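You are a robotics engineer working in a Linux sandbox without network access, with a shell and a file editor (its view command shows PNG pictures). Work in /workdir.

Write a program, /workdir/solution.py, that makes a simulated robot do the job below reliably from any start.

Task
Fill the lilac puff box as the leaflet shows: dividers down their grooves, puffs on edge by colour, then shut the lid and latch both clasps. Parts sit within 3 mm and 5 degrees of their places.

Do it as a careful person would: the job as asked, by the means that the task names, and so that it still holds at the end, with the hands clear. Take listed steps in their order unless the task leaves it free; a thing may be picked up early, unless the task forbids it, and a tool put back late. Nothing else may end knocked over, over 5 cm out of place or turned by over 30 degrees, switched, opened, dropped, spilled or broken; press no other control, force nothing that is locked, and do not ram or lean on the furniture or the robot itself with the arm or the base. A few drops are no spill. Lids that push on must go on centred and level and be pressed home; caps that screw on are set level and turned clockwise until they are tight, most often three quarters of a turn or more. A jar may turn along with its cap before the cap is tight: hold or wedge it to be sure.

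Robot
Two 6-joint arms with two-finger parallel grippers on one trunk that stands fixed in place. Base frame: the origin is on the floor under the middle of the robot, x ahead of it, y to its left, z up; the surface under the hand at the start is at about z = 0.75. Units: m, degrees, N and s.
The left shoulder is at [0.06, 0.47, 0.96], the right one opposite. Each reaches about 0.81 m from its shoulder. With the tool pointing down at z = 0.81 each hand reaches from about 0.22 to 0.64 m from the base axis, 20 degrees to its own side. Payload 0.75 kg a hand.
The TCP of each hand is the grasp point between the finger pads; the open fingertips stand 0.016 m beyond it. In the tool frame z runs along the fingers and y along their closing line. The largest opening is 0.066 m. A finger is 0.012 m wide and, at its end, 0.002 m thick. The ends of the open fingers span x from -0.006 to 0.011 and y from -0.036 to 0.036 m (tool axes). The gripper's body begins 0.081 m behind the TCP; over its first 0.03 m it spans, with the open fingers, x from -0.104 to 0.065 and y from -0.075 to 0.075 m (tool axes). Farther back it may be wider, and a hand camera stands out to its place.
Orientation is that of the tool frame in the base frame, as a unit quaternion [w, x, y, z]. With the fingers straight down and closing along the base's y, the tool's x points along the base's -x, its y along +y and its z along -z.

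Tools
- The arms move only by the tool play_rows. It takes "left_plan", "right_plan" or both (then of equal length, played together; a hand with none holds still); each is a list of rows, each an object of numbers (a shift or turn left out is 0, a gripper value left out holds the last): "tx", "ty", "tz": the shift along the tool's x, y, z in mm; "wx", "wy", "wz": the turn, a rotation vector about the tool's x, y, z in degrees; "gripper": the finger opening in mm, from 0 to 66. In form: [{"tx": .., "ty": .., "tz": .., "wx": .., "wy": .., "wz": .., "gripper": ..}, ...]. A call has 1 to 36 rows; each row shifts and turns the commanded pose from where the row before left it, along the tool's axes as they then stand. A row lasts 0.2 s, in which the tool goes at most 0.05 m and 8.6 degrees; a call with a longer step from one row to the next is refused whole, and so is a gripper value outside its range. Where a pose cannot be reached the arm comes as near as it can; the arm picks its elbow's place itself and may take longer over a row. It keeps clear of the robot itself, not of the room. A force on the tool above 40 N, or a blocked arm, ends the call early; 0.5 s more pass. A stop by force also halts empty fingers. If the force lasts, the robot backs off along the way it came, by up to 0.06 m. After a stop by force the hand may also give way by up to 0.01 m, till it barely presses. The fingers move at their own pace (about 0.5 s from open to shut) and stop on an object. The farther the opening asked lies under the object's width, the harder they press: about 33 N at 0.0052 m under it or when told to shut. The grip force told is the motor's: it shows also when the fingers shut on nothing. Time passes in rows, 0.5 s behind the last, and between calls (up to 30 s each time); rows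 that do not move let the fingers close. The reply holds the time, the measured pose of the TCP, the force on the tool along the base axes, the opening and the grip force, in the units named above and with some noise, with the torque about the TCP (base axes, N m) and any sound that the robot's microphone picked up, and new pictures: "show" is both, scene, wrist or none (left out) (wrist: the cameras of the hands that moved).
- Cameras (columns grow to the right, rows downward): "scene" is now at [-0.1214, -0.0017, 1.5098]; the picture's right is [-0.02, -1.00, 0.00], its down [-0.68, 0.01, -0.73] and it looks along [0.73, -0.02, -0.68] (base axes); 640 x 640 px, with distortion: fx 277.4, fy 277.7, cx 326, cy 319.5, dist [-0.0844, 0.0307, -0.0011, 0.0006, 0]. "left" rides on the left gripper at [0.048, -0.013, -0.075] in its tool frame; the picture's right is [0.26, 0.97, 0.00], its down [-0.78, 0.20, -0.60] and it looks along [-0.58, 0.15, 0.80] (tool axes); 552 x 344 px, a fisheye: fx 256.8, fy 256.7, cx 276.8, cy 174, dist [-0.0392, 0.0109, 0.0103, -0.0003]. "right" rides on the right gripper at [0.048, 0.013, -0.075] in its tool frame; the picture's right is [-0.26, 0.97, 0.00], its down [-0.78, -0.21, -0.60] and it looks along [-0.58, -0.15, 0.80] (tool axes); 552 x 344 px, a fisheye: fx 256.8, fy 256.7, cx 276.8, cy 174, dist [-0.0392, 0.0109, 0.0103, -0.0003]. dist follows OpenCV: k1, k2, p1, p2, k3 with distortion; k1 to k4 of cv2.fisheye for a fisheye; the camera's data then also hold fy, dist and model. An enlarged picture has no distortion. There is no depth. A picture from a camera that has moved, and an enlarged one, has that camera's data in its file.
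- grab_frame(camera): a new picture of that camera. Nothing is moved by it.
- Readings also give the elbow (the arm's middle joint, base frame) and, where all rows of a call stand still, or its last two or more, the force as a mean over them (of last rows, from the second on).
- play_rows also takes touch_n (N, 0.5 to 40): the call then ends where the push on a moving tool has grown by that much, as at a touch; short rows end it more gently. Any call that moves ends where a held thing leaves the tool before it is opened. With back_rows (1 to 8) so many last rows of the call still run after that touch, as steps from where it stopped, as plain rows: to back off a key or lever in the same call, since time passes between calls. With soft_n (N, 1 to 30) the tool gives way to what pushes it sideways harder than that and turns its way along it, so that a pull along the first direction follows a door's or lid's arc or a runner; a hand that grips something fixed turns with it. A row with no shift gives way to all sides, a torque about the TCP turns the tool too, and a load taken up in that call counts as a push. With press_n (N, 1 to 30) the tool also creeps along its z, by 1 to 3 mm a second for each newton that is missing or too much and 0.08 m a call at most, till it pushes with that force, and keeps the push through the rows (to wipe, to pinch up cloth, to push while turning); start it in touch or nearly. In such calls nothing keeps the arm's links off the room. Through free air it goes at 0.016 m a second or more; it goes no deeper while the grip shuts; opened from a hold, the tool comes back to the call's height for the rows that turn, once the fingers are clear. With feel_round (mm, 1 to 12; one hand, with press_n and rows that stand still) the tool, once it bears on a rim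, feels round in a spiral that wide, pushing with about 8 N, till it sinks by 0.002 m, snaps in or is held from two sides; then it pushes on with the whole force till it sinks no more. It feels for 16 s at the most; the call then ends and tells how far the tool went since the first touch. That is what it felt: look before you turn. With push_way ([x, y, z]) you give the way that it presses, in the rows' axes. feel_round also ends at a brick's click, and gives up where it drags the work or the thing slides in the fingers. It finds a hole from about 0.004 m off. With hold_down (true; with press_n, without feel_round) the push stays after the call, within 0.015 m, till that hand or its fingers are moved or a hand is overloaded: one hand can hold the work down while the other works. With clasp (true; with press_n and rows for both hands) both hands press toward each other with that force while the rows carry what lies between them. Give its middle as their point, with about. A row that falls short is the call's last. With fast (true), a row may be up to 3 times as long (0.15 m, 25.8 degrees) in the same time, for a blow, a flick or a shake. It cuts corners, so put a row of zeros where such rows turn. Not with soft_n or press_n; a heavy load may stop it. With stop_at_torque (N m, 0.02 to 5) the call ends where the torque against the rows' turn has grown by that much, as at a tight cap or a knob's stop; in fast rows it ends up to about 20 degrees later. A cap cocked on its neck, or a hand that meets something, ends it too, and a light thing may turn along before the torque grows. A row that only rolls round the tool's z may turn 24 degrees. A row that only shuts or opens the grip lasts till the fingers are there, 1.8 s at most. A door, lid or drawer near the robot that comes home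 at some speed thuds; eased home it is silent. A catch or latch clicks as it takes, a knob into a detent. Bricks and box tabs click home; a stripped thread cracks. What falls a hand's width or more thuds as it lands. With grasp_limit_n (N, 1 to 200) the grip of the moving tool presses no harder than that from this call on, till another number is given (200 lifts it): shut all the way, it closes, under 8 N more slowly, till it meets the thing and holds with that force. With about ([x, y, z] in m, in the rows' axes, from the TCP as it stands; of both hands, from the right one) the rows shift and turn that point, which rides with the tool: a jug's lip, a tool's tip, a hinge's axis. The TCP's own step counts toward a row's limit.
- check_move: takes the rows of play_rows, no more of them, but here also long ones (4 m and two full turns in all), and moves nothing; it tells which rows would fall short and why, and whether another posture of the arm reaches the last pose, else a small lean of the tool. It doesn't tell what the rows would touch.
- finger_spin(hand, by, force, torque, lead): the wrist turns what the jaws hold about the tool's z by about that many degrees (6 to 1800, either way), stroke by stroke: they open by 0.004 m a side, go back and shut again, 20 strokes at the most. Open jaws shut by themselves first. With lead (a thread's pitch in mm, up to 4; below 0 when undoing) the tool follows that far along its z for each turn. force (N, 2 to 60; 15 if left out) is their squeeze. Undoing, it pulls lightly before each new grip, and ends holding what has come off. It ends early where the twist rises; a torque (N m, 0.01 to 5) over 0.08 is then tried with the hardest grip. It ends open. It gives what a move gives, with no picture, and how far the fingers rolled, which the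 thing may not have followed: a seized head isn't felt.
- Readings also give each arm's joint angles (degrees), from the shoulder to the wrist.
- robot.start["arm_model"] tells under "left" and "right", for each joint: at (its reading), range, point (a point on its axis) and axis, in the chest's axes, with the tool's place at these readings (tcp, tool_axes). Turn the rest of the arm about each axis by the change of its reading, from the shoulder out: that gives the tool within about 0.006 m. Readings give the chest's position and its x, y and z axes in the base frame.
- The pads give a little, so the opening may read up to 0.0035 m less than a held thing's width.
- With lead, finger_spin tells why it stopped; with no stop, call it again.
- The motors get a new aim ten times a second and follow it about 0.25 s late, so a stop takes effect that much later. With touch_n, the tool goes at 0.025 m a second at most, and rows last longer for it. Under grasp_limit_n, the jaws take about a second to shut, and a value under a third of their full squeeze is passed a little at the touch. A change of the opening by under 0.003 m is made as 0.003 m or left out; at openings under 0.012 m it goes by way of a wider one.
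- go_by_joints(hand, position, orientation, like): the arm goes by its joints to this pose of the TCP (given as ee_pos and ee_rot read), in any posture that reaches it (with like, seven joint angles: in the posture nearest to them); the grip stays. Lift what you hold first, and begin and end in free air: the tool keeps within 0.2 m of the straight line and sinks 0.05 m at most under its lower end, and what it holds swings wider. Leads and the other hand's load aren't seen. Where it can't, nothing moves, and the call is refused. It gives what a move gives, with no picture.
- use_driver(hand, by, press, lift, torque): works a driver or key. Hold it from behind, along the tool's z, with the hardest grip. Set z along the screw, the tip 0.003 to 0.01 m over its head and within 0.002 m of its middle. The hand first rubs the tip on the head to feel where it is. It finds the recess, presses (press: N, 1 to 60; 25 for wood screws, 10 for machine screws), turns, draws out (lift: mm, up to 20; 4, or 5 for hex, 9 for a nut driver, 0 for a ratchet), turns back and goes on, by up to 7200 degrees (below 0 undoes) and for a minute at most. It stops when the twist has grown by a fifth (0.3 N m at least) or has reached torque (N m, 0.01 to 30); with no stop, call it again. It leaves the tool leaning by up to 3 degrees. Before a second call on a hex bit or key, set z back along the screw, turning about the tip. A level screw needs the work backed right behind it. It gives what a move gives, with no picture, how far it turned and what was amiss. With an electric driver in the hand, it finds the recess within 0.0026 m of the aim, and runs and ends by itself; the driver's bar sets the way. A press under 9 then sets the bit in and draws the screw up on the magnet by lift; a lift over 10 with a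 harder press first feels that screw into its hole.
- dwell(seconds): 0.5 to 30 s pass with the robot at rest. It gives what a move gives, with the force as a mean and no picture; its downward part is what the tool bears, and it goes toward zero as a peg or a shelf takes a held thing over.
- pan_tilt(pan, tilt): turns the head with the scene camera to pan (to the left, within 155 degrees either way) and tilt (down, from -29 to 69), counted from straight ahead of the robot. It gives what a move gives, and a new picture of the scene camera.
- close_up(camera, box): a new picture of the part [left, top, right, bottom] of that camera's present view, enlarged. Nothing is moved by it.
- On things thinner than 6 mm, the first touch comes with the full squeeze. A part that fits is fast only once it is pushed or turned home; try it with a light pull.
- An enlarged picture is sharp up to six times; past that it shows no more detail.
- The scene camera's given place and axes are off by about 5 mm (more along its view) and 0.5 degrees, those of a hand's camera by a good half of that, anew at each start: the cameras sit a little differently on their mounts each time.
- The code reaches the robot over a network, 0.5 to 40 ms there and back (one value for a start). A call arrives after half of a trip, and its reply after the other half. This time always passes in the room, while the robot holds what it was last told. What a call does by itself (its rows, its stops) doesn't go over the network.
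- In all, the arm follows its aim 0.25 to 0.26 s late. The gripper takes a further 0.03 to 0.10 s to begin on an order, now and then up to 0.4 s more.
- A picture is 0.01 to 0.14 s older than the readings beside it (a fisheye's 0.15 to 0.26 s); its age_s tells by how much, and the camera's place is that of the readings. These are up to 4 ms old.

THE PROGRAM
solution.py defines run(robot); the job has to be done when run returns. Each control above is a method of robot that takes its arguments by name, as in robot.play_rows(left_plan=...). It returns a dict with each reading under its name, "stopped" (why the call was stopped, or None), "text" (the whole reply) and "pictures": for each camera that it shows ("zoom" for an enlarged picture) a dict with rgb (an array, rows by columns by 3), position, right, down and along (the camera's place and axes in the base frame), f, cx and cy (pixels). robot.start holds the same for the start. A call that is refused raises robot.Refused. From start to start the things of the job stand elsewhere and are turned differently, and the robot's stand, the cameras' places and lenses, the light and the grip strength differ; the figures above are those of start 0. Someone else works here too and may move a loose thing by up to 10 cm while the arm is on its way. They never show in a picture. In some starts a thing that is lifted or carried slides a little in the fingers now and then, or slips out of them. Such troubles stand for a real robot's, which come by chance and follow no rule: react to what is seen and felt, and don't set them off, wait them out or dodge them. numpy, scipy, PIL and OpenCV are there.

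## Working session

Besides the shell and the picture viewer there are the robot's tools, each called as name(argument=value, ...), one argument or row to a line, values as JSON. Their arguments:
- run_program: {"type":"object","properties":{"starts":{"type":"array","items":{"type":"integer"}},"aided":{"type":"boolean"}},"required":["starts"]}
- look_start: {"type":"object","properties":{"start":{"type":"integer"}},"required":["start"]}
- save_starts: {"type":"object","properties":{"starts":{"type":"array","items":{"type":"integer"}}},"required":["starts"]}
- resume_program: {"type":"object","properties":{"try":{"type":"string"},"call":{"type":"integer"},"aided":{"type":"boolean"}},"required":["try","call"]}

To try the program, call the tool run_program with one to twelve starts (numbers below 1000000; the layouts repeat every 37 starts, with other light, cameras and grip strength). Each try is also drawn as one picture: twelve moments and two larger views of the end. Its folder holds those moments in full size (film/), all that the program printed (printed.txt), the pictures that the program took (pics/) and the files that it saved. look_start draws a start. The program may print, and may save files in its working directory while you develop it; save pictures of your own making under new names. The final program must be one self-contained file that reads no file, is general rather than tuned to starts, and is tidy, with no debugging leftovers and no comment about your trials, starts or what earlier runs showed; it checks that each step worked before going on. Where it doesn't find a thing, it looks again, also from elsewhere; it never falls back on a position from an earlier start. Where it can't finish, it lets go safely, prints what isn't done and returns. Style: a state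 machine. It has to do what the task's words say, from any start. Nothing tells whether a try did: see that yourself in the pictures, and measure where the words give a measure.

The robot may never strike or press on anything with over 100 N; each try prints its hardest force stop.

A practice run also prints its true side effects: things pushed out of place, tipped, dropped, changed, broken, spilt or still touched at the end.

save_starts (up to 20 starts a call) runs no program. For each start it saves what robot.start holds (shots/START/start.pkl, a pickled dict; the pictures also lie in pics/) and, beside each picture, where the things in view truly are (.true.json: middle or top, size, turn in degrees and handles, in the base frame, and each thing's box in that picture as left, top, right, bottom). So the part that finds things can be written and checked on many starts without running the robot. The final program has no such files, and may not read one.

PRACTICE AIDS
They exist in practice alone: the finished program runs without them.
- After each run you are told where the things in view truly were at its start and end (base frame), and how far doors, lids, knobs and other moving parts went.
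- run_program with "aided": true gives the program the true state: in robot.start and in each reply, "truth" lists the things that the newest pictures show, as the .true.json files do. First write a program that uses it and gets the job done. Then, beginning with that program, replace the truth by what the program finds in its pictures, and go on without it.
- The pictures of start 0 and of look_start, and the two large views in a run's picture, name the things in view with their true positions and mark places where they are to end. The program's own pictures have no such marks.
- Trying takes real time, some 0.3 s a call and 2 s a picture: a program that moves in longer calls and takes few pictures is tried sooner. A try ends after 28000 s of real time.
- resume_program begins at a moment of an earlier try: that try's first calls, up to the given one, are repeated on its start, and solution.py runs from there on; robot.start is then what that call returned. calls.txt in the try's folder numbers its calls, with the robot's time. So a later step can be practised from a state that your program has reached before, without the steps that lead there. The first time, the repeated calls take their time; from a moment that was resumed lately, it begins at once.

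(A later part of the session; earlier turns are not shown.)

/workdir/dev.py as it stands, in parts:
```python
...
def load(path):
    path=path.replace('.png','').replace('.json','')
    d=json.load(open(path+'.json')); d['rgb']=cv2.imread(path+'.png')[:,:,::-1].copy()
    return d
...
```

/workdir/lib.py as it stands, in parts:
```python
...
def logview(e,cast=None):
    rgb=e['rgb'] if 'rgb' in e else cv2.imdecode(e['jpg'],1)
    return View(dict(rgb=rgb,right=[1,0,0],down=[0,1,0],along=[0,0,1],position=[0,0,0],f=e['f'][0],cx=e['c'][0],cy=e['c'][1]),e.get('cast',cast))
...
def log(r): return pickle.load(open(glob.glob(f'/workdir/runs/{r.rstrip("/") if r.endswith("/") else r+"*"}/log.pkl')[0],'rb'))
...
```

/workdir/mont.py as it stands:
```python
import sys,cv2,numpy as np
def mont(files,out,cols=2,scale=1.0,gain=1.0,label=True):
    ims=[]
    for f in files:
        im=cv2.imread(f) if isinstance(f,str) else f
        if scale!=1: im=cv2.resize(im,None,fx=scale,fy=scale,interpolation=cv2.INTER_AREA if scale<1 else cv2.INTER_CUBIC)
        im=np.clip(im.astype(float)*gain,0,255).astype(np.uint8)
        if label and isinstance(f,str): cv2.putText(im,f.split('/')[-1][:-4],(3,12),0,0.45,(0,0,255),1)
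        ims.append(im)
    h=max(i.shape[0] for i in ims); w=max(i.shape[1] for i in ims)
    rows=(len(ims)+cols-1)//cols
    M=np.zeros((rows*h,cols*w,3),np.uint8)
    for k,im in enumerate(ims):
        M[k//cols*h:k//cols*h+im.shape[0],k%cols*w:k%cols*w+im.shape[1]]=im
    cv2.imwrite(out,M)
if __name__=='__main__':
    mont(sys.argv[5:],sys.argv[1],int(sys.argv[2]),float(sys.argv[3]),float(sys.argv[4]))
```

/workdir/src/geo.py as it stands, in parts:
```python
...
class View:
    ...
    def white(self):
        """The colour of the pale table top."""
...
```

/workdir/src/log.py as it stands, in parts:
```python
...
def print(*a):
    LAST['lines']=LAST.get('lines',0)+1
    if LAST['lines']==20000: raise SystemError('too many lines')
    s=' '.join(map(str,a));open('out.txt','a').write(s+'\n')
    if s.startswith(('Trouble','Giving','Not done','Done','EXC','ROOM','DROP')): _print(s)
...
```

View /workdir/runs/037_start3/film.png

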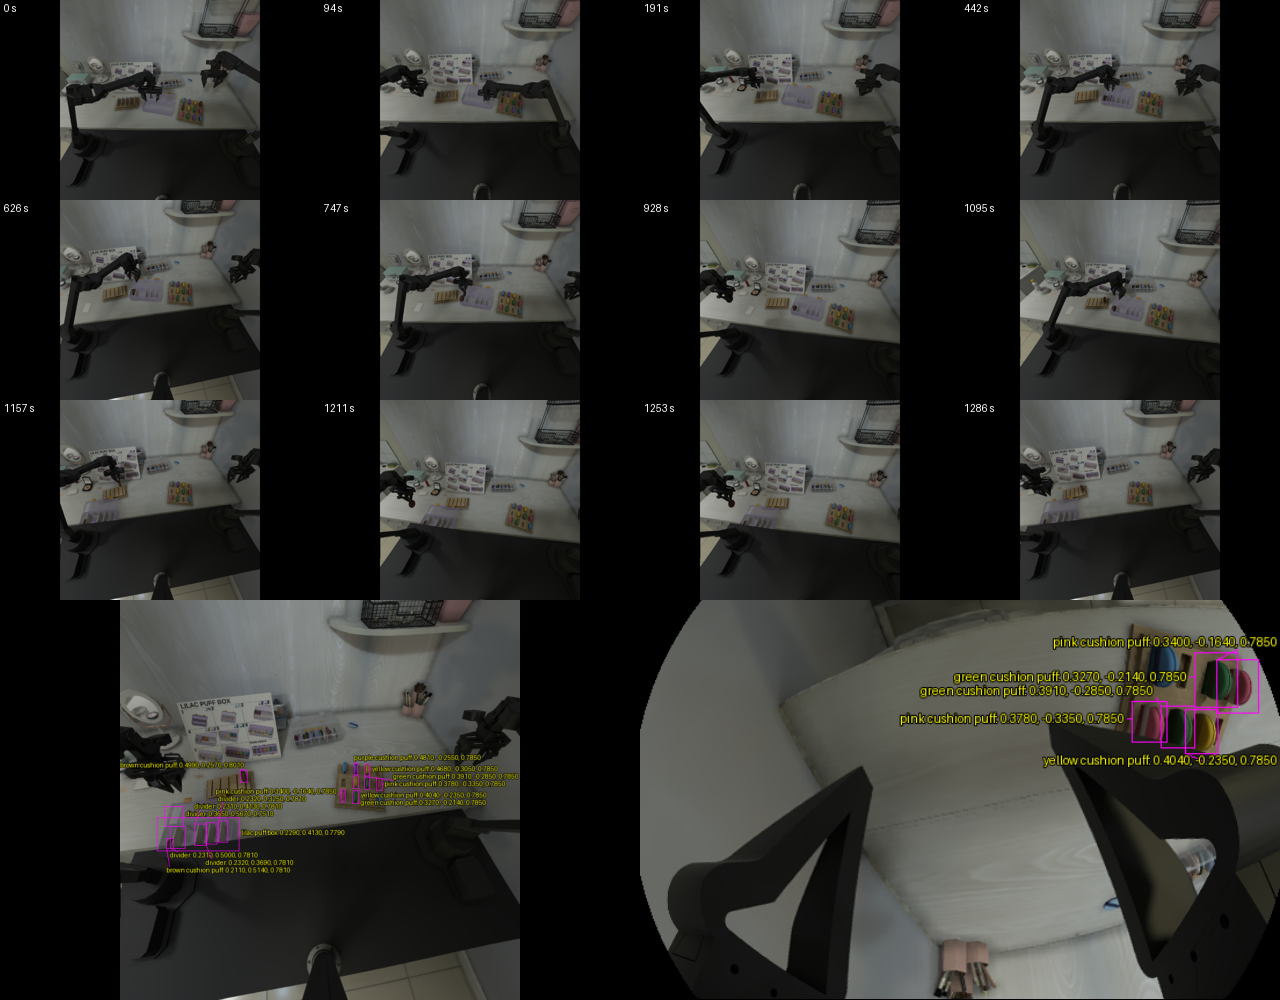

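```bash
cd /workdir/runs/037_start12 && n=$(grep -n "goal 1$" out.txt | head -1 | cut -d: -f1); sed -n "$((n-12)),$((n+75))p" out.txt | cut -c1-200
```

```text
  17    held ok s 0.97 n 95 by [-0.   0.   0.2] [ 0.  -0.1  0. ] at [ 0.4 -0.5 96.1] [-0.3 -7.  -0.2]
    drawn [1.3 2.1 0.4] [-0.   0.2  0.3]
  18 l box ok  s 0.74 n 60 moved [ 0.   1.3 -0.5] tip [-2.3 -0.2 81.9] [  0.  -14.8   0.5]
  18    held ok s 0.92 n 90 by [-0.1 -0.   0.2] [-0.  0.  0.] at [-1.2  0.  73.8] [ 0.  -3.1  0.2]
    ends [-44.65  -0.13  13.36  45.21   0.23  18.25]
    depth [0.2 0.4 3.8] [ 0.2  0.1 -0.3]
STATE check_divider call 76 t 116 goal 2
  19 l box ok  s 0.77 n 70 moved [-3.   2.   0.2] tip [-1.6 59.8 86.9] [  0.6 -11.   -0.1]
    seated 2 0.000287515280686065
STATE fetch_divider call 79 t 119 goal 2
  20 l rack ok  s 0.98 n 120 moved [-1.5  0.1  0.1] tip [  2.6  38.2 124. ] [ -0.1 -12.2  -0.1]
  21 l rack ok  s 0.93 n 79 moved [ 0.8 -0.1 -0.1] tip [-0.5 37.9 76. ] [ -0.1 -12.3  -0.3]
STATE seat_divider call 87 t 130 goal 1
  22 l box ok  s 0.81 n 147 moved [ 0.3 -1.1  0.1] tip [ -2.2  42.2 123.3] [ -0.3 -18.7   0.3]
  22    held ok s 1.00 n 90 by [-0.8 -0.9 -0. ] [ 0.6 -0.6 -0.3] at [ -2.   41.3 113.1] [ 0.3 -7.2 -0. ]
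  23 l box ok  s 0.82 n 97 moved [ 1.4 -2.  -0.1] tip [  1.   45.4 105.8] [ -0.6 -19.    0.2]
  23    held ok s 1.00 n 93 by [-0.1  0.   0.1] [ 0.   0.1 -0. ] at [ 1.2 44.4 95.7] [ 0.  -7.5 -0.1]
    drawn [2.  0.2 2.3] [-0.1 -0.5 -0.1]
  24 l box ok  s 0.41 n 37 moved [ 1.7  0.5 -0. ] tip [-4.4 43.7 87.6] [ -0.5 -14.3  -0.1]
  24    held NO s 0.24 n 17 by [0. 0. 0.] [0. 0. 0.] at [-5.  42.7 77.5] [ 0.2 -2.8 -0.5]
    ends [-48.68  -0.86  17.31  41.21  -1.58  21.67]
    depth [ 7.2 -8.9 31.4] [-1.9 -2.5 -0.7]
STATE seat_divider call 100 t 151 goal 1
  25 l box ok  s 0.81 n 131 moved [10.6 -4.3 -0. ] tip [-12.9  52.2 118.3] [  0.  -17.    0.4]
  25    held ok s 0.92 n 60 by [7.1 0.  9.6] [ -0.  -26.8   0.2] at [ -7.   51.2 118.3] [  0.6 -32.3   0.2]
  26 l box ok  s 0.94 n 51 moved [-0.6  0.6  0. ] tip [-5.8 48.5 88.7] [0.8 9.3 0.4]
  26    held ok s 0.92 n 56 by [0.3 0.  0.3] [ 0.  -0.5  0. ] at [-0.2 47.6 86.4] [ 1.3 -6.5 -0.1]
    drawn [ 1.3  0.9 -0. ] [-0.1 -0.1  0.1]
  27 l box ok  s 0.98 n 47 moved [ 0.5 -2.4  0.6] tip [-10.1  47.9  82.2] [-0.4 13.2 -0.8]
  27    held ok s 0.84 n 48 by [4.5 0.  3. ] [  0.  -18.4  -0. ] at [-0.3 46.7 82.8] [ -0.2 -21.   -1.1]
    ends [-32.63   3.33  10.44  51.35   1.75  42.74]
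STATE seat_divider call 114 t 171 goal 1
  28 l box ok  s 0.97 n 68 moved [-0.7  0.6  0.1] tip [ -9.   45.9 111.1] [ 0.3 27.4  0.3]
  28    held ok s 0.93 n 64 by [-1.4 -0.   0.3] [-0.   0.7  0. ] at [ -0.8  44.9 109.3] [ 0.7 -6.2 -0.2]
  29 l box ok  s 0.96 n 51 moved [ 0.8 -0.  -0. ] tip [-6.3 45.6 96.3] [-1.  26.7  0.7]
  29    held ok s 0.98 n 58 by [-0.9  0.  -0.1] [-0.   6.3  0. ] at [ 1.  44.7 94.5] [-0.4 -0.6  0.5]
    drawn [4.9 0.3 3.3] [-0.5 -0.6  0.4]
  30 l box ok  s 0.83 n 40 moved [-8.   2.   1.4] tip [ 3.2 43.6 79.9] [-0.9 23.8 -1.5]
  30    held NO s 0.36 n 26 by [0. 0. 0.] [0. 0. 0.] at [10.6 42.4 78.5] [-0.9 -3.5 -1.6]
    ends [-32.66  -0.8   17.76  57.14  -3.31  23.27]
STATE seat_divider call 127 t 188 goal 1
  31 l box ok  s 0.93 n 67 moved [-2.2  1.7  0.1] tip [-11.1  43.2 110.4] [ 0.5 21.3 -0.3]
  31    held NO s 0.42 n 35 by [0. 0. 0.] [0. 0. 0.] at [ -3.6  42.1 109.3] [ 0.8 -5.9 -0.8]
  32 l box ok  s 0.96 n 47 moved [ 0.7 -0.6 -0. ] tip [-10.2  44.8  90.5] [-0.1 20.7 -0.1]
  32    held NO s 0.27 n 18 by [0. 0. 0.] [0. 0. 0.] at [-2.7 43.8 89.4] [ 0.3 -6.5 -0.5]
    drawn [2.3 0.3 2. ] [-0.3  0.1  0.3]
  33 l box ok  s 0.82 n 33 moved [-2.4 -0.2  0.1] tip [-4.9 45.4 72.7] [-0.8 24.6  0.8]
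  33    held NO s 0.39 n 29 by [0. 0. 0.] [0. 0. 0.] at [ 2.5 44.5 71.1] [-0.2 -2.6  0.6]
    ends [-41.22   0.    11.12  48.68   0.91  15.23]
  stopped stopped in row 9 (left hand): the force on the tool passed its limit at 40 N (the readings are from after the stop); the commanded pose is now the measured one
Trouble: the left arm was stopped: stopped in row 9 (left hand): the force on the tool passed its limit at 40 N (the readings are from after the stop); the commanded pose is now the measured one
STATE survey call 143 t 211 goal 1
  survey tray [ 423.5 -169.9  750. ] [ 0.   0.  -1.5]
  survey box [409.4  95.2 750. ] [0.  0.  2.7]
  survey rack [373.1 405.2 750. ] [ 0.   0.  33.4]
STATE seat_divider call 147 t 218 goal 1
  34 l box ok {'wide': True} s 0.94 n 169 moved [ 4.3 20.9 -1.3] tip [ -6.9 -24.7 222.2] [-1.4 -9.3  1.7]
  35 l box ok  s 0.97 n 76 moved [-2.9  4.5  0.4] tip [ -0.1  47.4 115.7] [ 0.5 20.   0.6]
  35    held NO s 0.28 n 23 by [0. 0. 0.] [0. 0. 0.] at [  7.4  46.5 114.7] [ 1.  -7.3  0. ]
  36 l box ok  s 0.92 n 48 moved [ 0.   0.4 -0. ] tip [-6.7 44.4 96.7] [-0.2 20.3  0.3]
  36    held NO s 0.28 n 16 by [0. 0. 0.] [0. 0. 0.] at [ 0.8 43.4 95.7] [ 0.3 -7.  -0.1]
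    drawn [1.4 0.  2.3] [-0.1  0.   0.1]
  37 l box ok  s 0.91 n 40 moved [ 0.2 -0.6  0. ] tip [-9.8 46.4 77. ] [-0.9 24.6  0.6]
  37    held NO s 0.31 n 18 by [0. 0. 0.] [0. 0. 0.] at [-2.4 45.5 75.4] [-0.4 -2.7  0.4]
    ends [-46.07   1.    15.3   43.82   1.61  19.55]
    depth [ 4.2  1.7 25.4] [-0.6  0.   0.4]
STATE seat_divider call 158 t 238 goal 1
  38 l box ok  s 0.95 n 72 moved [-3.5  1.9  0.7] tip [ -3.8  41.8 110.2] [ 0.3 20.3 -0.9]
  38    held NO s 0.47 n 31 by [0. 0. 0.] [0. 0. 0.] at [  3.7  40.7 109.2] [ 0.5 -6.9 -1.3]
  39 l box ok  s 0.94 n 46 moved [-0.3 -0.2  0. ] tip [-8.1 45.3 92.8] [-0.4 20.2  0.2]
  39    held NO s 0.31 n 18 by [0. 0. 0.] [0. 0. 0.] at [-0.6 44.3 91.8] [ 0.1 -7.1 -0.1]
    drawn [-0.4  0.4 -0.7] [0.1 0.  0.2]
  40 l box ok  s 0.90 n 37 moved [-0.2 -0.4 -0. ] tip [-10.9  45.1  74. ] [-0.3 24.6  0.2]
  40    held NO s 0.19 n 10 by [0. 0. 0.] [0. 0. 0.] at [-3.6 44.1 72.4] [ 0.1 -2.7 -0.1]
    ends [-47.23   0.31  12.29  42.67   0.09  16.53]
    depth [ 6.9 -0.9 24.7] [-1.1 -0.5  0.4]
STATE seat_divider call 170 t 256 goal 1
  41 l box ok  s 0.93 n 68 moved [-1.9  1.7  0.3] tip [ -7.9  42.9 111.9] [-0.1 20.7 -0.5]
  41    held NO s 0.41 n 26 by [0. 0. 0.] [0. 0. 0.] at [ -0.5  41.8 110.8] [ 0.2 -6.5 -0.9]
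  42 l box ok  s 0.94 n 46 moved [ 0.4 -0.6 -0. ] tip [-7.9 45.2 91.9] [-0.2 20.6  0.2]
  42    held NO s 0.63 n 36 by [0. 0. 0.] [0. 0. 0.] at [-0.4 44.2 90.8] [ 0.3 -6.7 -0.2]
    drawn [-0.7 -0.7 -1.7] [-0.   0.1  0.2]
  43 l box ok  s 0.89 n 34 moved [ 0.  -0.3  0. ] tip [-11.2  46.3  72.4] [-0.2 24.7  0.6]
  43    held NO s 0.64 n 36 by [0. 0. 0.] [0. 0. 0.] at [-3.8 45.3 70.8] [ 0.3 -2.5  0.2]
    ends [-47.53   1.34  10.8   42.38   1.61  14.79]
    depth [ 5.5  0.9 23.9] [-0.9 -0.2  0.5]
STATE seat_divider call 181 t 274 goal 1
  44 l box ok  s 0.95 n 71 moved [-3.5  1.7  0.7] tip [ -6.   43.9 110.1] [ 0.5 20.8 -1.2]
```

```bash
cd /workdir/runs/037_start9 && n=$(grep -n "DROP purple" out.txt | head -1 | cut -d: -f1); sed -n "$((n-2)),$((n+200))p" out.txt | grep -v "box ok\|held ok\|SEEN\|ribbon" | cut -c1-180
```

```text
STATE hand_over call 331 t 513 goal 2
DROP purple puff in hand_over right at [ -98.  -184.9  142.2] [-22.5 -36.   -5.5]
    lies purple puff [((-132, -222, 42), -67, 40), ((-33, -273, 35), -15, 90)]
Trouble: the purple puff has left the fingers
STATE find_stray call 339 t 524 goal 2
  77 r tray ok  s 0.78 n 190 moved [ 3.8 -0.   0. ] tip [ 16.7  87.  185.6] [-6.8 18.2 31.8]
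  77    spot purple puff s 0.82 n 45 [ 2.5  2.5 12.2] [ 92.3  19.1 -21.5]
    stray [-125.2 -221.4   42.2] [ 95.8   1.3 -38. ] [ 0.43 -0.07  0.9 ]
  78 r tray ok  s 0.84 n 123 moved [ 0.9 -0.   0. ] tip [ -6.3  35.6 131.4] [-2.3 19.7 12.5]
  78    spot purple puff s 0.83 n 60 [ 0.3  0.4 17.2] [ 2.  95.  70.7]
    stray [-125.3 -220.5   47.2] [19.2 89.6 54.1] [-0.5   0.47  0.72]
    before purple puff [((-132, -222, 42), -67, 40), ((-33, -273, 35), -15, 90)]
STATE pick_stray call 347 t 536 goal 2
    grip (np.float64(8.605561082143696), 0.06) [-125.7 -221.2   43.9] [ -0.2   5.7 -61.9]
  79 r tray ok  s 0.71 n 111 moved [-1.   0.1 -0. ] tip [-24.3  48.6  77.7] [ -1.    5.8 -47.7]
  79    spot purple puff s 0.82 n 45 [ 3.5 -1.5 -0.9] [ 0.8 -0.1  5.6]
    reached [-0.4 -0.  -0.2] [-0.2 -0.   0.2]
    width 0.0464
  80    spot purple puff s 0.45 n 25 [-5.1 -0.8 -2.4] [14.7 -1.4  7.7]
    after purple puff [((-127, -223, 122), -72, 40), ((-33, -273, 35), -15, 90)]
STATE hand_over call 358 t 555 goal 2
  81    held NO s 0.40 n 22 by [0. 0. 0.] [0. 0. 0.] at [-126.9 -221.4  126.9] [60.1 12.6 30.4]
  82    spot purple puff s 0.82 n 64 [ 17.4   5.5 -32.7] [-15.1  -0.2   5.8]
  83    spot purple puff s 0.39 n 29 False
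Trouble: the offered puff does not show
STATE survey call 368 t 573 goal 2
  survey tray [ 451.2 -325.9  750. ] [0.  0.  7.3]
  survey box [455.2 -25.2 750. ] [ 0.   0.  20.8]
  survey rack [500. 309. 750.] [  0.    0.  -27.3]
STATE hand_over call 372 t 582 goal 2
  84    held NO s 0.47 n 26 by [0. 0. 0.] [0. 0. 0.] at [-395.3 -424.3  253.2] [52.3 30.1 69.4]
  85    spot purple puff s 0.42 n 32 False
Trouble: the offered puff does not show
STATE survey call 380 t 600 goal 2
  survey tray [ 452.9 -326.   750. ] [0.  0.  7.2]
  survey box [456.8 -25.2 750. ] [ 0.   0.  20.8]
  survey rack [502.4 309.3 750. ] [  0.    0.  -27.3]
STATE hand_over call 384 t 610 goal 2
  86    held NO s 0.36 n 20 by [0. 0. 0.] [0. 0. 0.] at [-390.9 -427.6  252.5] [52.6 30.  69.5]
  87    spot purple puff s 0.32 n 25 False
Trouble: the offered puff does not show
STATE survey call 392 t 627 goal 2
  survey tray [ 453.8 -325.7  750. ] [0.  0.  7.1]
  survey box [464.9 -22.4 750. ] [ 0.   0.  20.7]
  survey rack [504.3 309.7 750. ] [  0.    0.  -27.4]
STATE hand_over call 396 t 637 goal 2
  88    held NO s 0.42 n 23 by [0. 0. 0.] [0. 0. 0.] at [-392.7 -425.1  253.6] [52.6 29.9 69.2]
  heard thud
  stopped stopped in row 11 (right hand): the held thing left the tool; the commanded pose is now the measured one
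Trouble: the purple puff has left the fingers
STATE find_stray call 401 t 648 goal 2
  89 r tray ok  s 0.78 n 178 moved [ 0.2 -0.1 -0. ] tip [-38.3  61.2 189.6] [-5.3 19.2 32.4]
  89    spot no guess
    stray False False
STATE scan_table call 405 t 656 goal 2
    scan ['[ 530.1 -297.3  790. ] [0. 0. 0.]', '[333.2  20.2 790. ] [0. 0. 0.]']
STATE find_stray call 409 t 662 goal 2
  90 r tray ok  s 0.80 n 80 moved [4.  2.  0.1] tip [141.1   4.5 206.4] [ 1.2 -9.2 12.8]
  90    spot no guess
    stray False False
STATE scan_table call 412 t 668 goal 2
    scan ['[ 530.6 -295.9  790. ] [0. 0. 0.]', '[335.3  20.3 790. ] [0. 0. 0.]']
STATE find_stray call 415 t 673 goal 2
  91    spot purple puff s 1.00 n 78 [ 0.4 -1.4 -0.3] [-28.5 -38.1 -69.1]
    stray [-91.8  82.2  29.7] [-36.7 -33.6 -89.2] [ 0.96  0.29 -0.  ]
  92    spot purple puff s 0.98 n 58 [ 0.5 -1.3 -0.7] [  1.    0.7 107.2]
    stray [-92.3  82.5  29.3] [ 1.1  0.5 85.2] [-0.96 -0.3   0.02]
    before purple puff [((-86, 80, 27), 84, 90), ((-30, -277, 35), -15, 90)]
STATE pick_stray call 422 t 684 goal 2
    grip (np.float64(0.030310428016130875), 0.028) [-93.4  82.7  44.7] [ -1.1   0.5 -94.7]
  93    spot purple puff s 0.89 n 68 [ 2.6 -2.7  0.6] [-0.8 -0.   0.3]
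    reached [-0.4  0.3 -0.9] [-0.1 -0.2  0. ]
    width 0.0095
    after purple puff [((-91, 79, 86), 80, 91), ((-31, -278, 35), -15, 90)]
STATE seat_puff call 431 t 700 goal 2
STATE drop_puff call 436 t 709 goal 2
AT left 2 [-0.3 -0.4  8.2] [-0.5  0.1  0.2]
  97    spot purple puff s 0.91 n 70 [-1.2 -1.7  0.1] [ 0.4 -0.   0.1]
STATE lift_misplaced call 448 t 722 goal 2
CORRECT 2 [-1.1 -1.7  0. ] [ 0.4 -0.   0.1]
    down [-1.1 -2.  18.9] [ 0.  -4.2 -0.3]
STATE drop_puff call 456 t 734 goal 2
AT left 2 [ 0.6 -0.4  5. ] [-0.3 -0.1  0.3]
  102    spot purple puff s 0.90 n 69 [ 1.  -1.5  0. ] [ 0.3  0.  -0.3]
STATE fetch_puff call 472 t 751 goal 2
  103 r tray ok  s 0.72 n 79 moved [-1.9 -1.2 -0.1] tip [ 83.2  27.8 121.4] [ -0.1 -13.6   0.3]
  104 r tray ok  s 0.60 n 59 moved [-0.6 -0.6 -0. ] tip [81.8 25.8 80.3] [  0.2 -13.6  -0.2]
  104    spot purple puff s 0.93 n 71 [-4.4  0.5  0.1] [0.7 0.  0. ]
STATE seat_puff call 482 t 770 goal 3
STATE drop_puff call 487 t 779 goal 3
DROP purple puff in drop_puff right at [-1.  55.3 41.8] [-0.1 -0.1 -0.3]
    lies purple puff [((1, 66, 30), -181, 90), ((1, 48, 30), -1, 90)]
Trouble: the purple puff has left the fingers
STATE check_puffs call 494 t 787 goal 3
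  107    spot brown puff s 0.81 n 62 [-1.1  0.3  0. ] [ 1.5 -0.  -0.2]
  107    spot brown puff s 0.75 n 58 [-1.1  1.4  0.1] [ 1.3  0.  -0.2]
STATE check_puffs call 499 t 798 goal 3
  108    spot purple puff s 0.86 n 66 [ 1.4  1.  -0. ] [ 0.6 -0.   0.1]
STATE find_stray call 503 t 802 goal 3
  109    spot purple puff s 1.00 n 62 [0.2 0.4 1.3] [   0.6    0.6 -158.7]
    stray [ 2.  57.5 31.3] [ -0.8  -0.5 179.8] [ 0.36 -0.93 -0.01]
  110    spot purple puff s 0.96 n 65 [0.8 0.4 1.8] [ 0.6 -0.2 21.5]
    stray [ 2.  57.1 31.8] [ 0.6 -0.4 -0. ] [-0.37  0.93  0.01]
STATE check_puffs call 510 t 812 goal 3
  111    spot purple puff s 0.73 n 56 [ 1.4  1.2 -0.1] [1.2 0.  0.3]
  111    spot purple puff s 0.87 n 67 [2.3 0.2 0.1] [ 0.4  0.  -0.3]
STATE lift_misplaced call 513 t 817 goal 3
CORRECT 1 [-1.   1.4  0. ] [ 1.3  0.  -0.2]
    down [ 0.3  1.3 19.1] [-0.2 -4.4  0.1]
STATE drop_puff call 524 t 832 goal 1
DROP brown puff in drop_puff left at [ 0.2 99.5 37.4] [-0.1 -0.1  0. ]
    lies brown puff [((-3, 95, 30), -1, 90), ((-2, 116, 30), -1, 90)]
Trouble: the brown puff has left the fingers
STATE check_puffs call 536 t 843 goal 1
  117    spot brown puff s 0.88 n 69 [-0.4  3.1 -0.5] [1.1 0.  0.1]
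STATE check_puffs call 540 t 848 goal 1
  118    spot purple puff s 0.88 n 68 [ 1.7  1.6 -0.1] [ 0.3 -0.   0.2]
  118    spot purple puff s 0.96 n 74 [2.4 0.9 0.3] [-0.3  0.  -0.2]
STATE find_stray call 544 t 852 goal 1
  119    spot brown puff s 0.94 n 74 [ 2.6  0.8 -0.9] [ -49.8   -8.7 -151.1]
    stray [ -1.  100.4  29.1] [ -56.2    0.9 -170.9] [ 0.37 -0.93 -0.01]
  120    spot brown puff s 0.88 n 59 [ 1.4 -0.3  2.5] [   9.3    1.7 -158. ]
    stray [ -1.2 100.1  32.5] [-10.5   0.1 179.6] [ 0.37 -0.93  0.  ]
    before brown puff [((0, 99, 31), -1, 90), ((0, 120, 30), -1, 90)]
STATE pick_stray call 552 t 861 goal 1
    grip (np.float64(11.137214181688494), 0.06) [-0.5 99.4 40.7] [-11.8  -4.9 -89.3]
  121    spot brown puff s 0.92 n 49 [-3.5 -1.7 -2.8] [ 1.1  0.  -0.1]
    reached [-1.   0.1 -1. ] [-0.  -0.   0.1]
    width 0.0383
    after brown puff [((-7, 98, 31), -2, 90), ((-4, 119, 31), -1, 90)]
STATE check_puffs call 563 t 882 goal 1
  122    spot brown puff s 0.87 n 68 [-0.3  2.9 -0.4] [0.4 0.  0.1]
STATE check_puffs call 567 t 890 goal 1
  123    spot purple puff s 0.87 n 67 [ 1.7  1.7 -0.1] [0.5 0.  0.3]
  123    spot purple puff s 0.97 n 75 [2.4 0.9 0.4] [-0.3  0.  -0.1]
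STATE find_stray call 571 t 894 goal 1
  124    spot brown puff s 0.91 n 72 [ 2.4  0.8 -1.2] [   6.9    1.9 -159.5]
    stray [-4.  99.7 28.8] [ -7.9  -0.6 178.6] [ 0.35 -0.94 -0.01]
  125    spot brown puff s 0.81 n 57 [ 2.3 -0.   1.6] [   7.7    1.1 -159.4]
    stray [-4.1 99.3 31.6] [ -8.5   0.4 178.5] [ 0.35 -0.94  0.  ]
    before brown puff [((-4, 98, 31), -2, 90), ((-1, 120, 31), -1, 90)]
STATE pick_stray call 579 t 904 goal 1
    grip (np.float64(11.736669008879664), 0.06) [-5.4 98.1 34.3] [-18.5 -11.2 -89.6]
```

```bash
cd /workdir/runs/037_start12 && python ../../mont.py ../../v/a.png 2 0.9 1 d023.jpg d024.jpg d025.jpg d031.jpg && python -c "
import cv2;print(cv2.imread('d024.jpg').shape)"
```

```text
(552, 552, 3)
```

View /workdir/v/a.png

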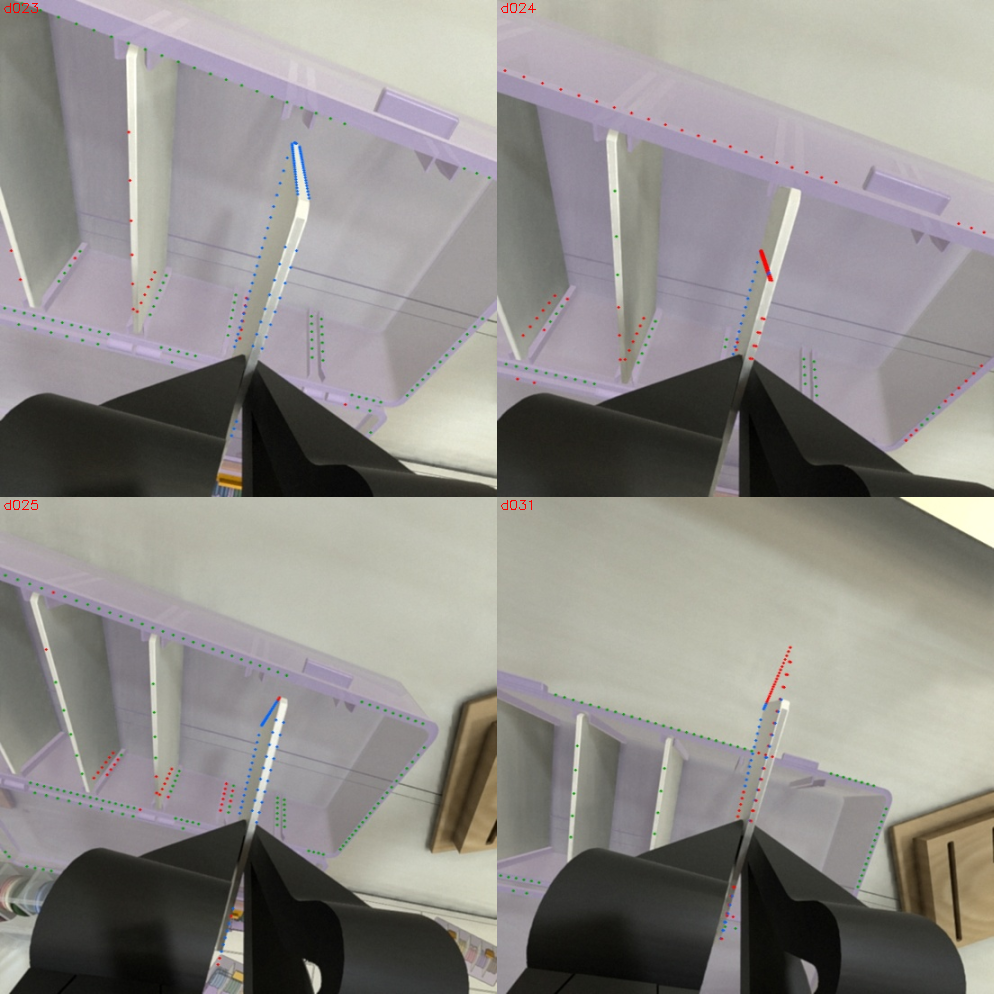

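```bash
cd /workdir && cat > t45.py <<'EOF'
from lib import *
L=log('037_start12/')
ims=[]
for n in (17,18,23,24):
    v=logview(L[n]);im=np.clip(v.rgb[:,:,::-1]*(190/v.white.max()),0,255).astype(np.uint8)
    ims.append(cv2.resize(im[20:420,130:530],None,fx=1.4,fy=1.4,interpolation=cv2.INTER_CUBIC))
cv2.imwrite('v/a.png',np.vstack([np.hstack(ims[:2]),np.hstack(ims[2:])]))
EOF
python t45.py; sed -n 86,101p runs/037_start12/calls.txt | cut -c1-220
```

```text
86 129.1 s play_rows
87 130.2 s play_rows
88 132.3 s play_rows
89 135.2 s play_rows
90 135.3 s close_up
91 136.9 s play_rows
92 136.9 s close_up
93 138.4 s play_rows
94 140.9 s play_rows
95 142.2 s play_rows
96 143.6 s play_rows
97 146.1 s play_rows
98 146.1 s close_up
99 149.0 s play_rows
100 150.9 s play_rows
101 152.2 s play_rows
```

View /workdir/v/a.png

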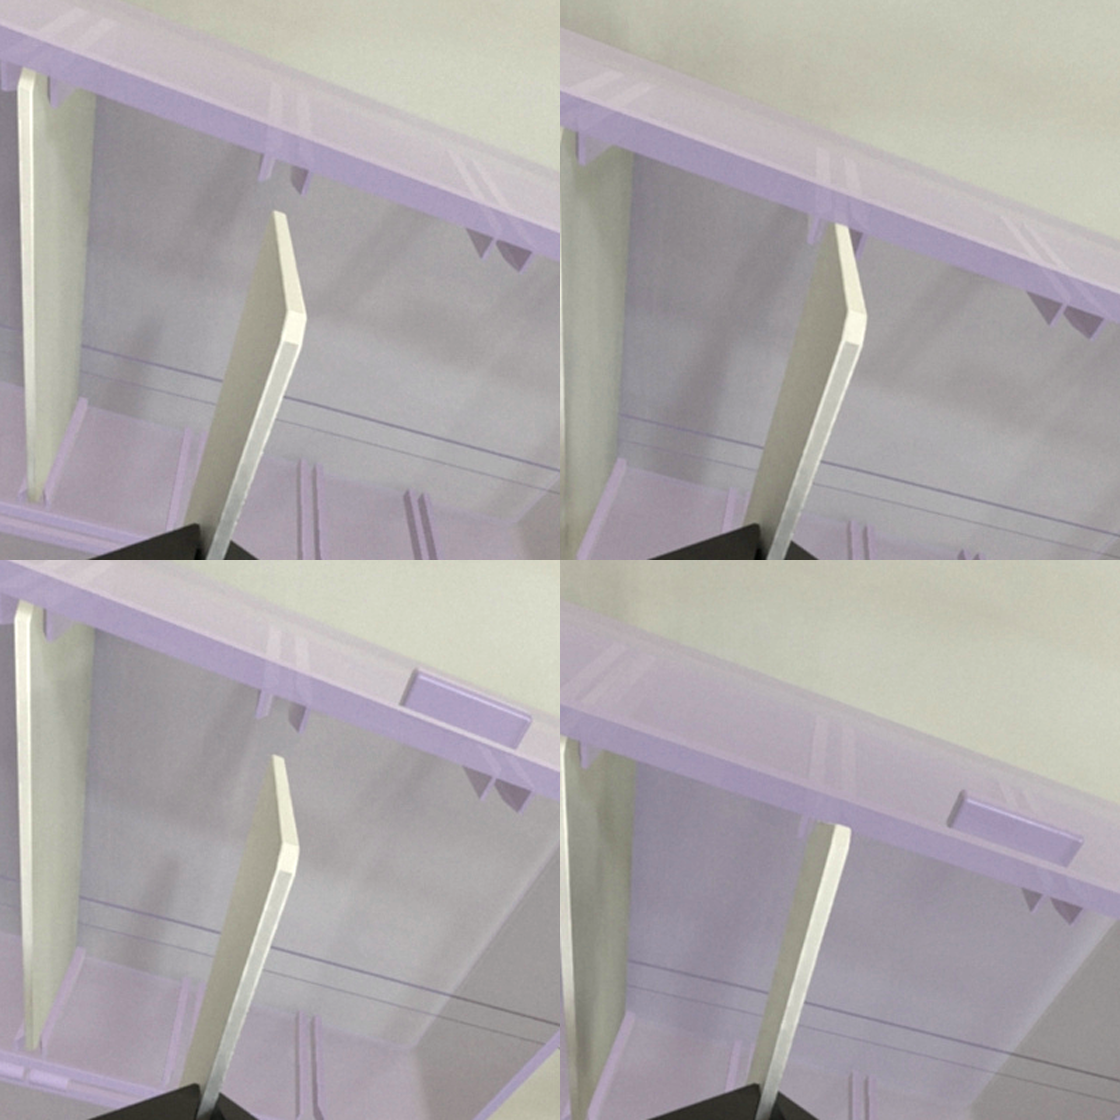

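```bash
cd /workdir/runs/037_start9 && python ../../mont.py ../../v/a.png 3 0.72 1 d078.jpg d079.jpg d080.jpg d082.jpg d083.jpg d085.jpg ../037_start3/d068.jpg ../037_start3/d069.jpg d121.jpg; cd /workdir; python - <<'EOF'
import pickle,glob,numpy as np
for r in sorted(glob.glob('runs/035_*/log.pkl')):
    L=pickle.load(open(r,'rb'));w=[e['width']*1000 for e in L if e['part'] and 'puff' in e['part']];d=[e['width']*1000 for e in L if e['part']=='divider']
    print(r,np.percentile(w,[0,5,50,95,100]).round(1),np.percentile(d,[0,50,100]).round(1))
EOF
```

```text
runs/035_start10/log.pkl [8.8 8.8 9.4 9.5 9.7] [1.2 1.2 1.2]
runs/035_start14/log.pkl [ 9.2  9.2 10.  10.  10. ] [1.3 1.3 1.3]
runs/035_start18/log.pkl [8.8 9.4 9.5 9.5 9.5] [1.3 1.3 1.3]
runs/035_start2/log.pkl [ 8.6  8.7  9.4  9.7 10.8] [1.4 1.4 1.4]
runs/035_start27/log.pkl [8.9 8.9 9.6 9.6 9.6] [1.5 1.5 1.5]
runs/035_start28/log.pkl [8.8 8.8 9.4 9.4 9.5] [1.3 1.3 1.3]
runs/035_start30/log.pkl [8.8 9.2 9.5 9.5 9.7] [1.3 1.3 1.3]
runs/035_start7/log.pkl [9.2 9.6 9.9 9.9 9.9] [1.3 1.3 1.3]
runs/035_start8/log.pkl [9.  9.  9.7 9.7 9.7] [1.3 1.3 1.3]
runs/035_start9/log.pkl [8.8 9.5 9.5 9.5 9.5] [1.3 1.3 1.3]
```

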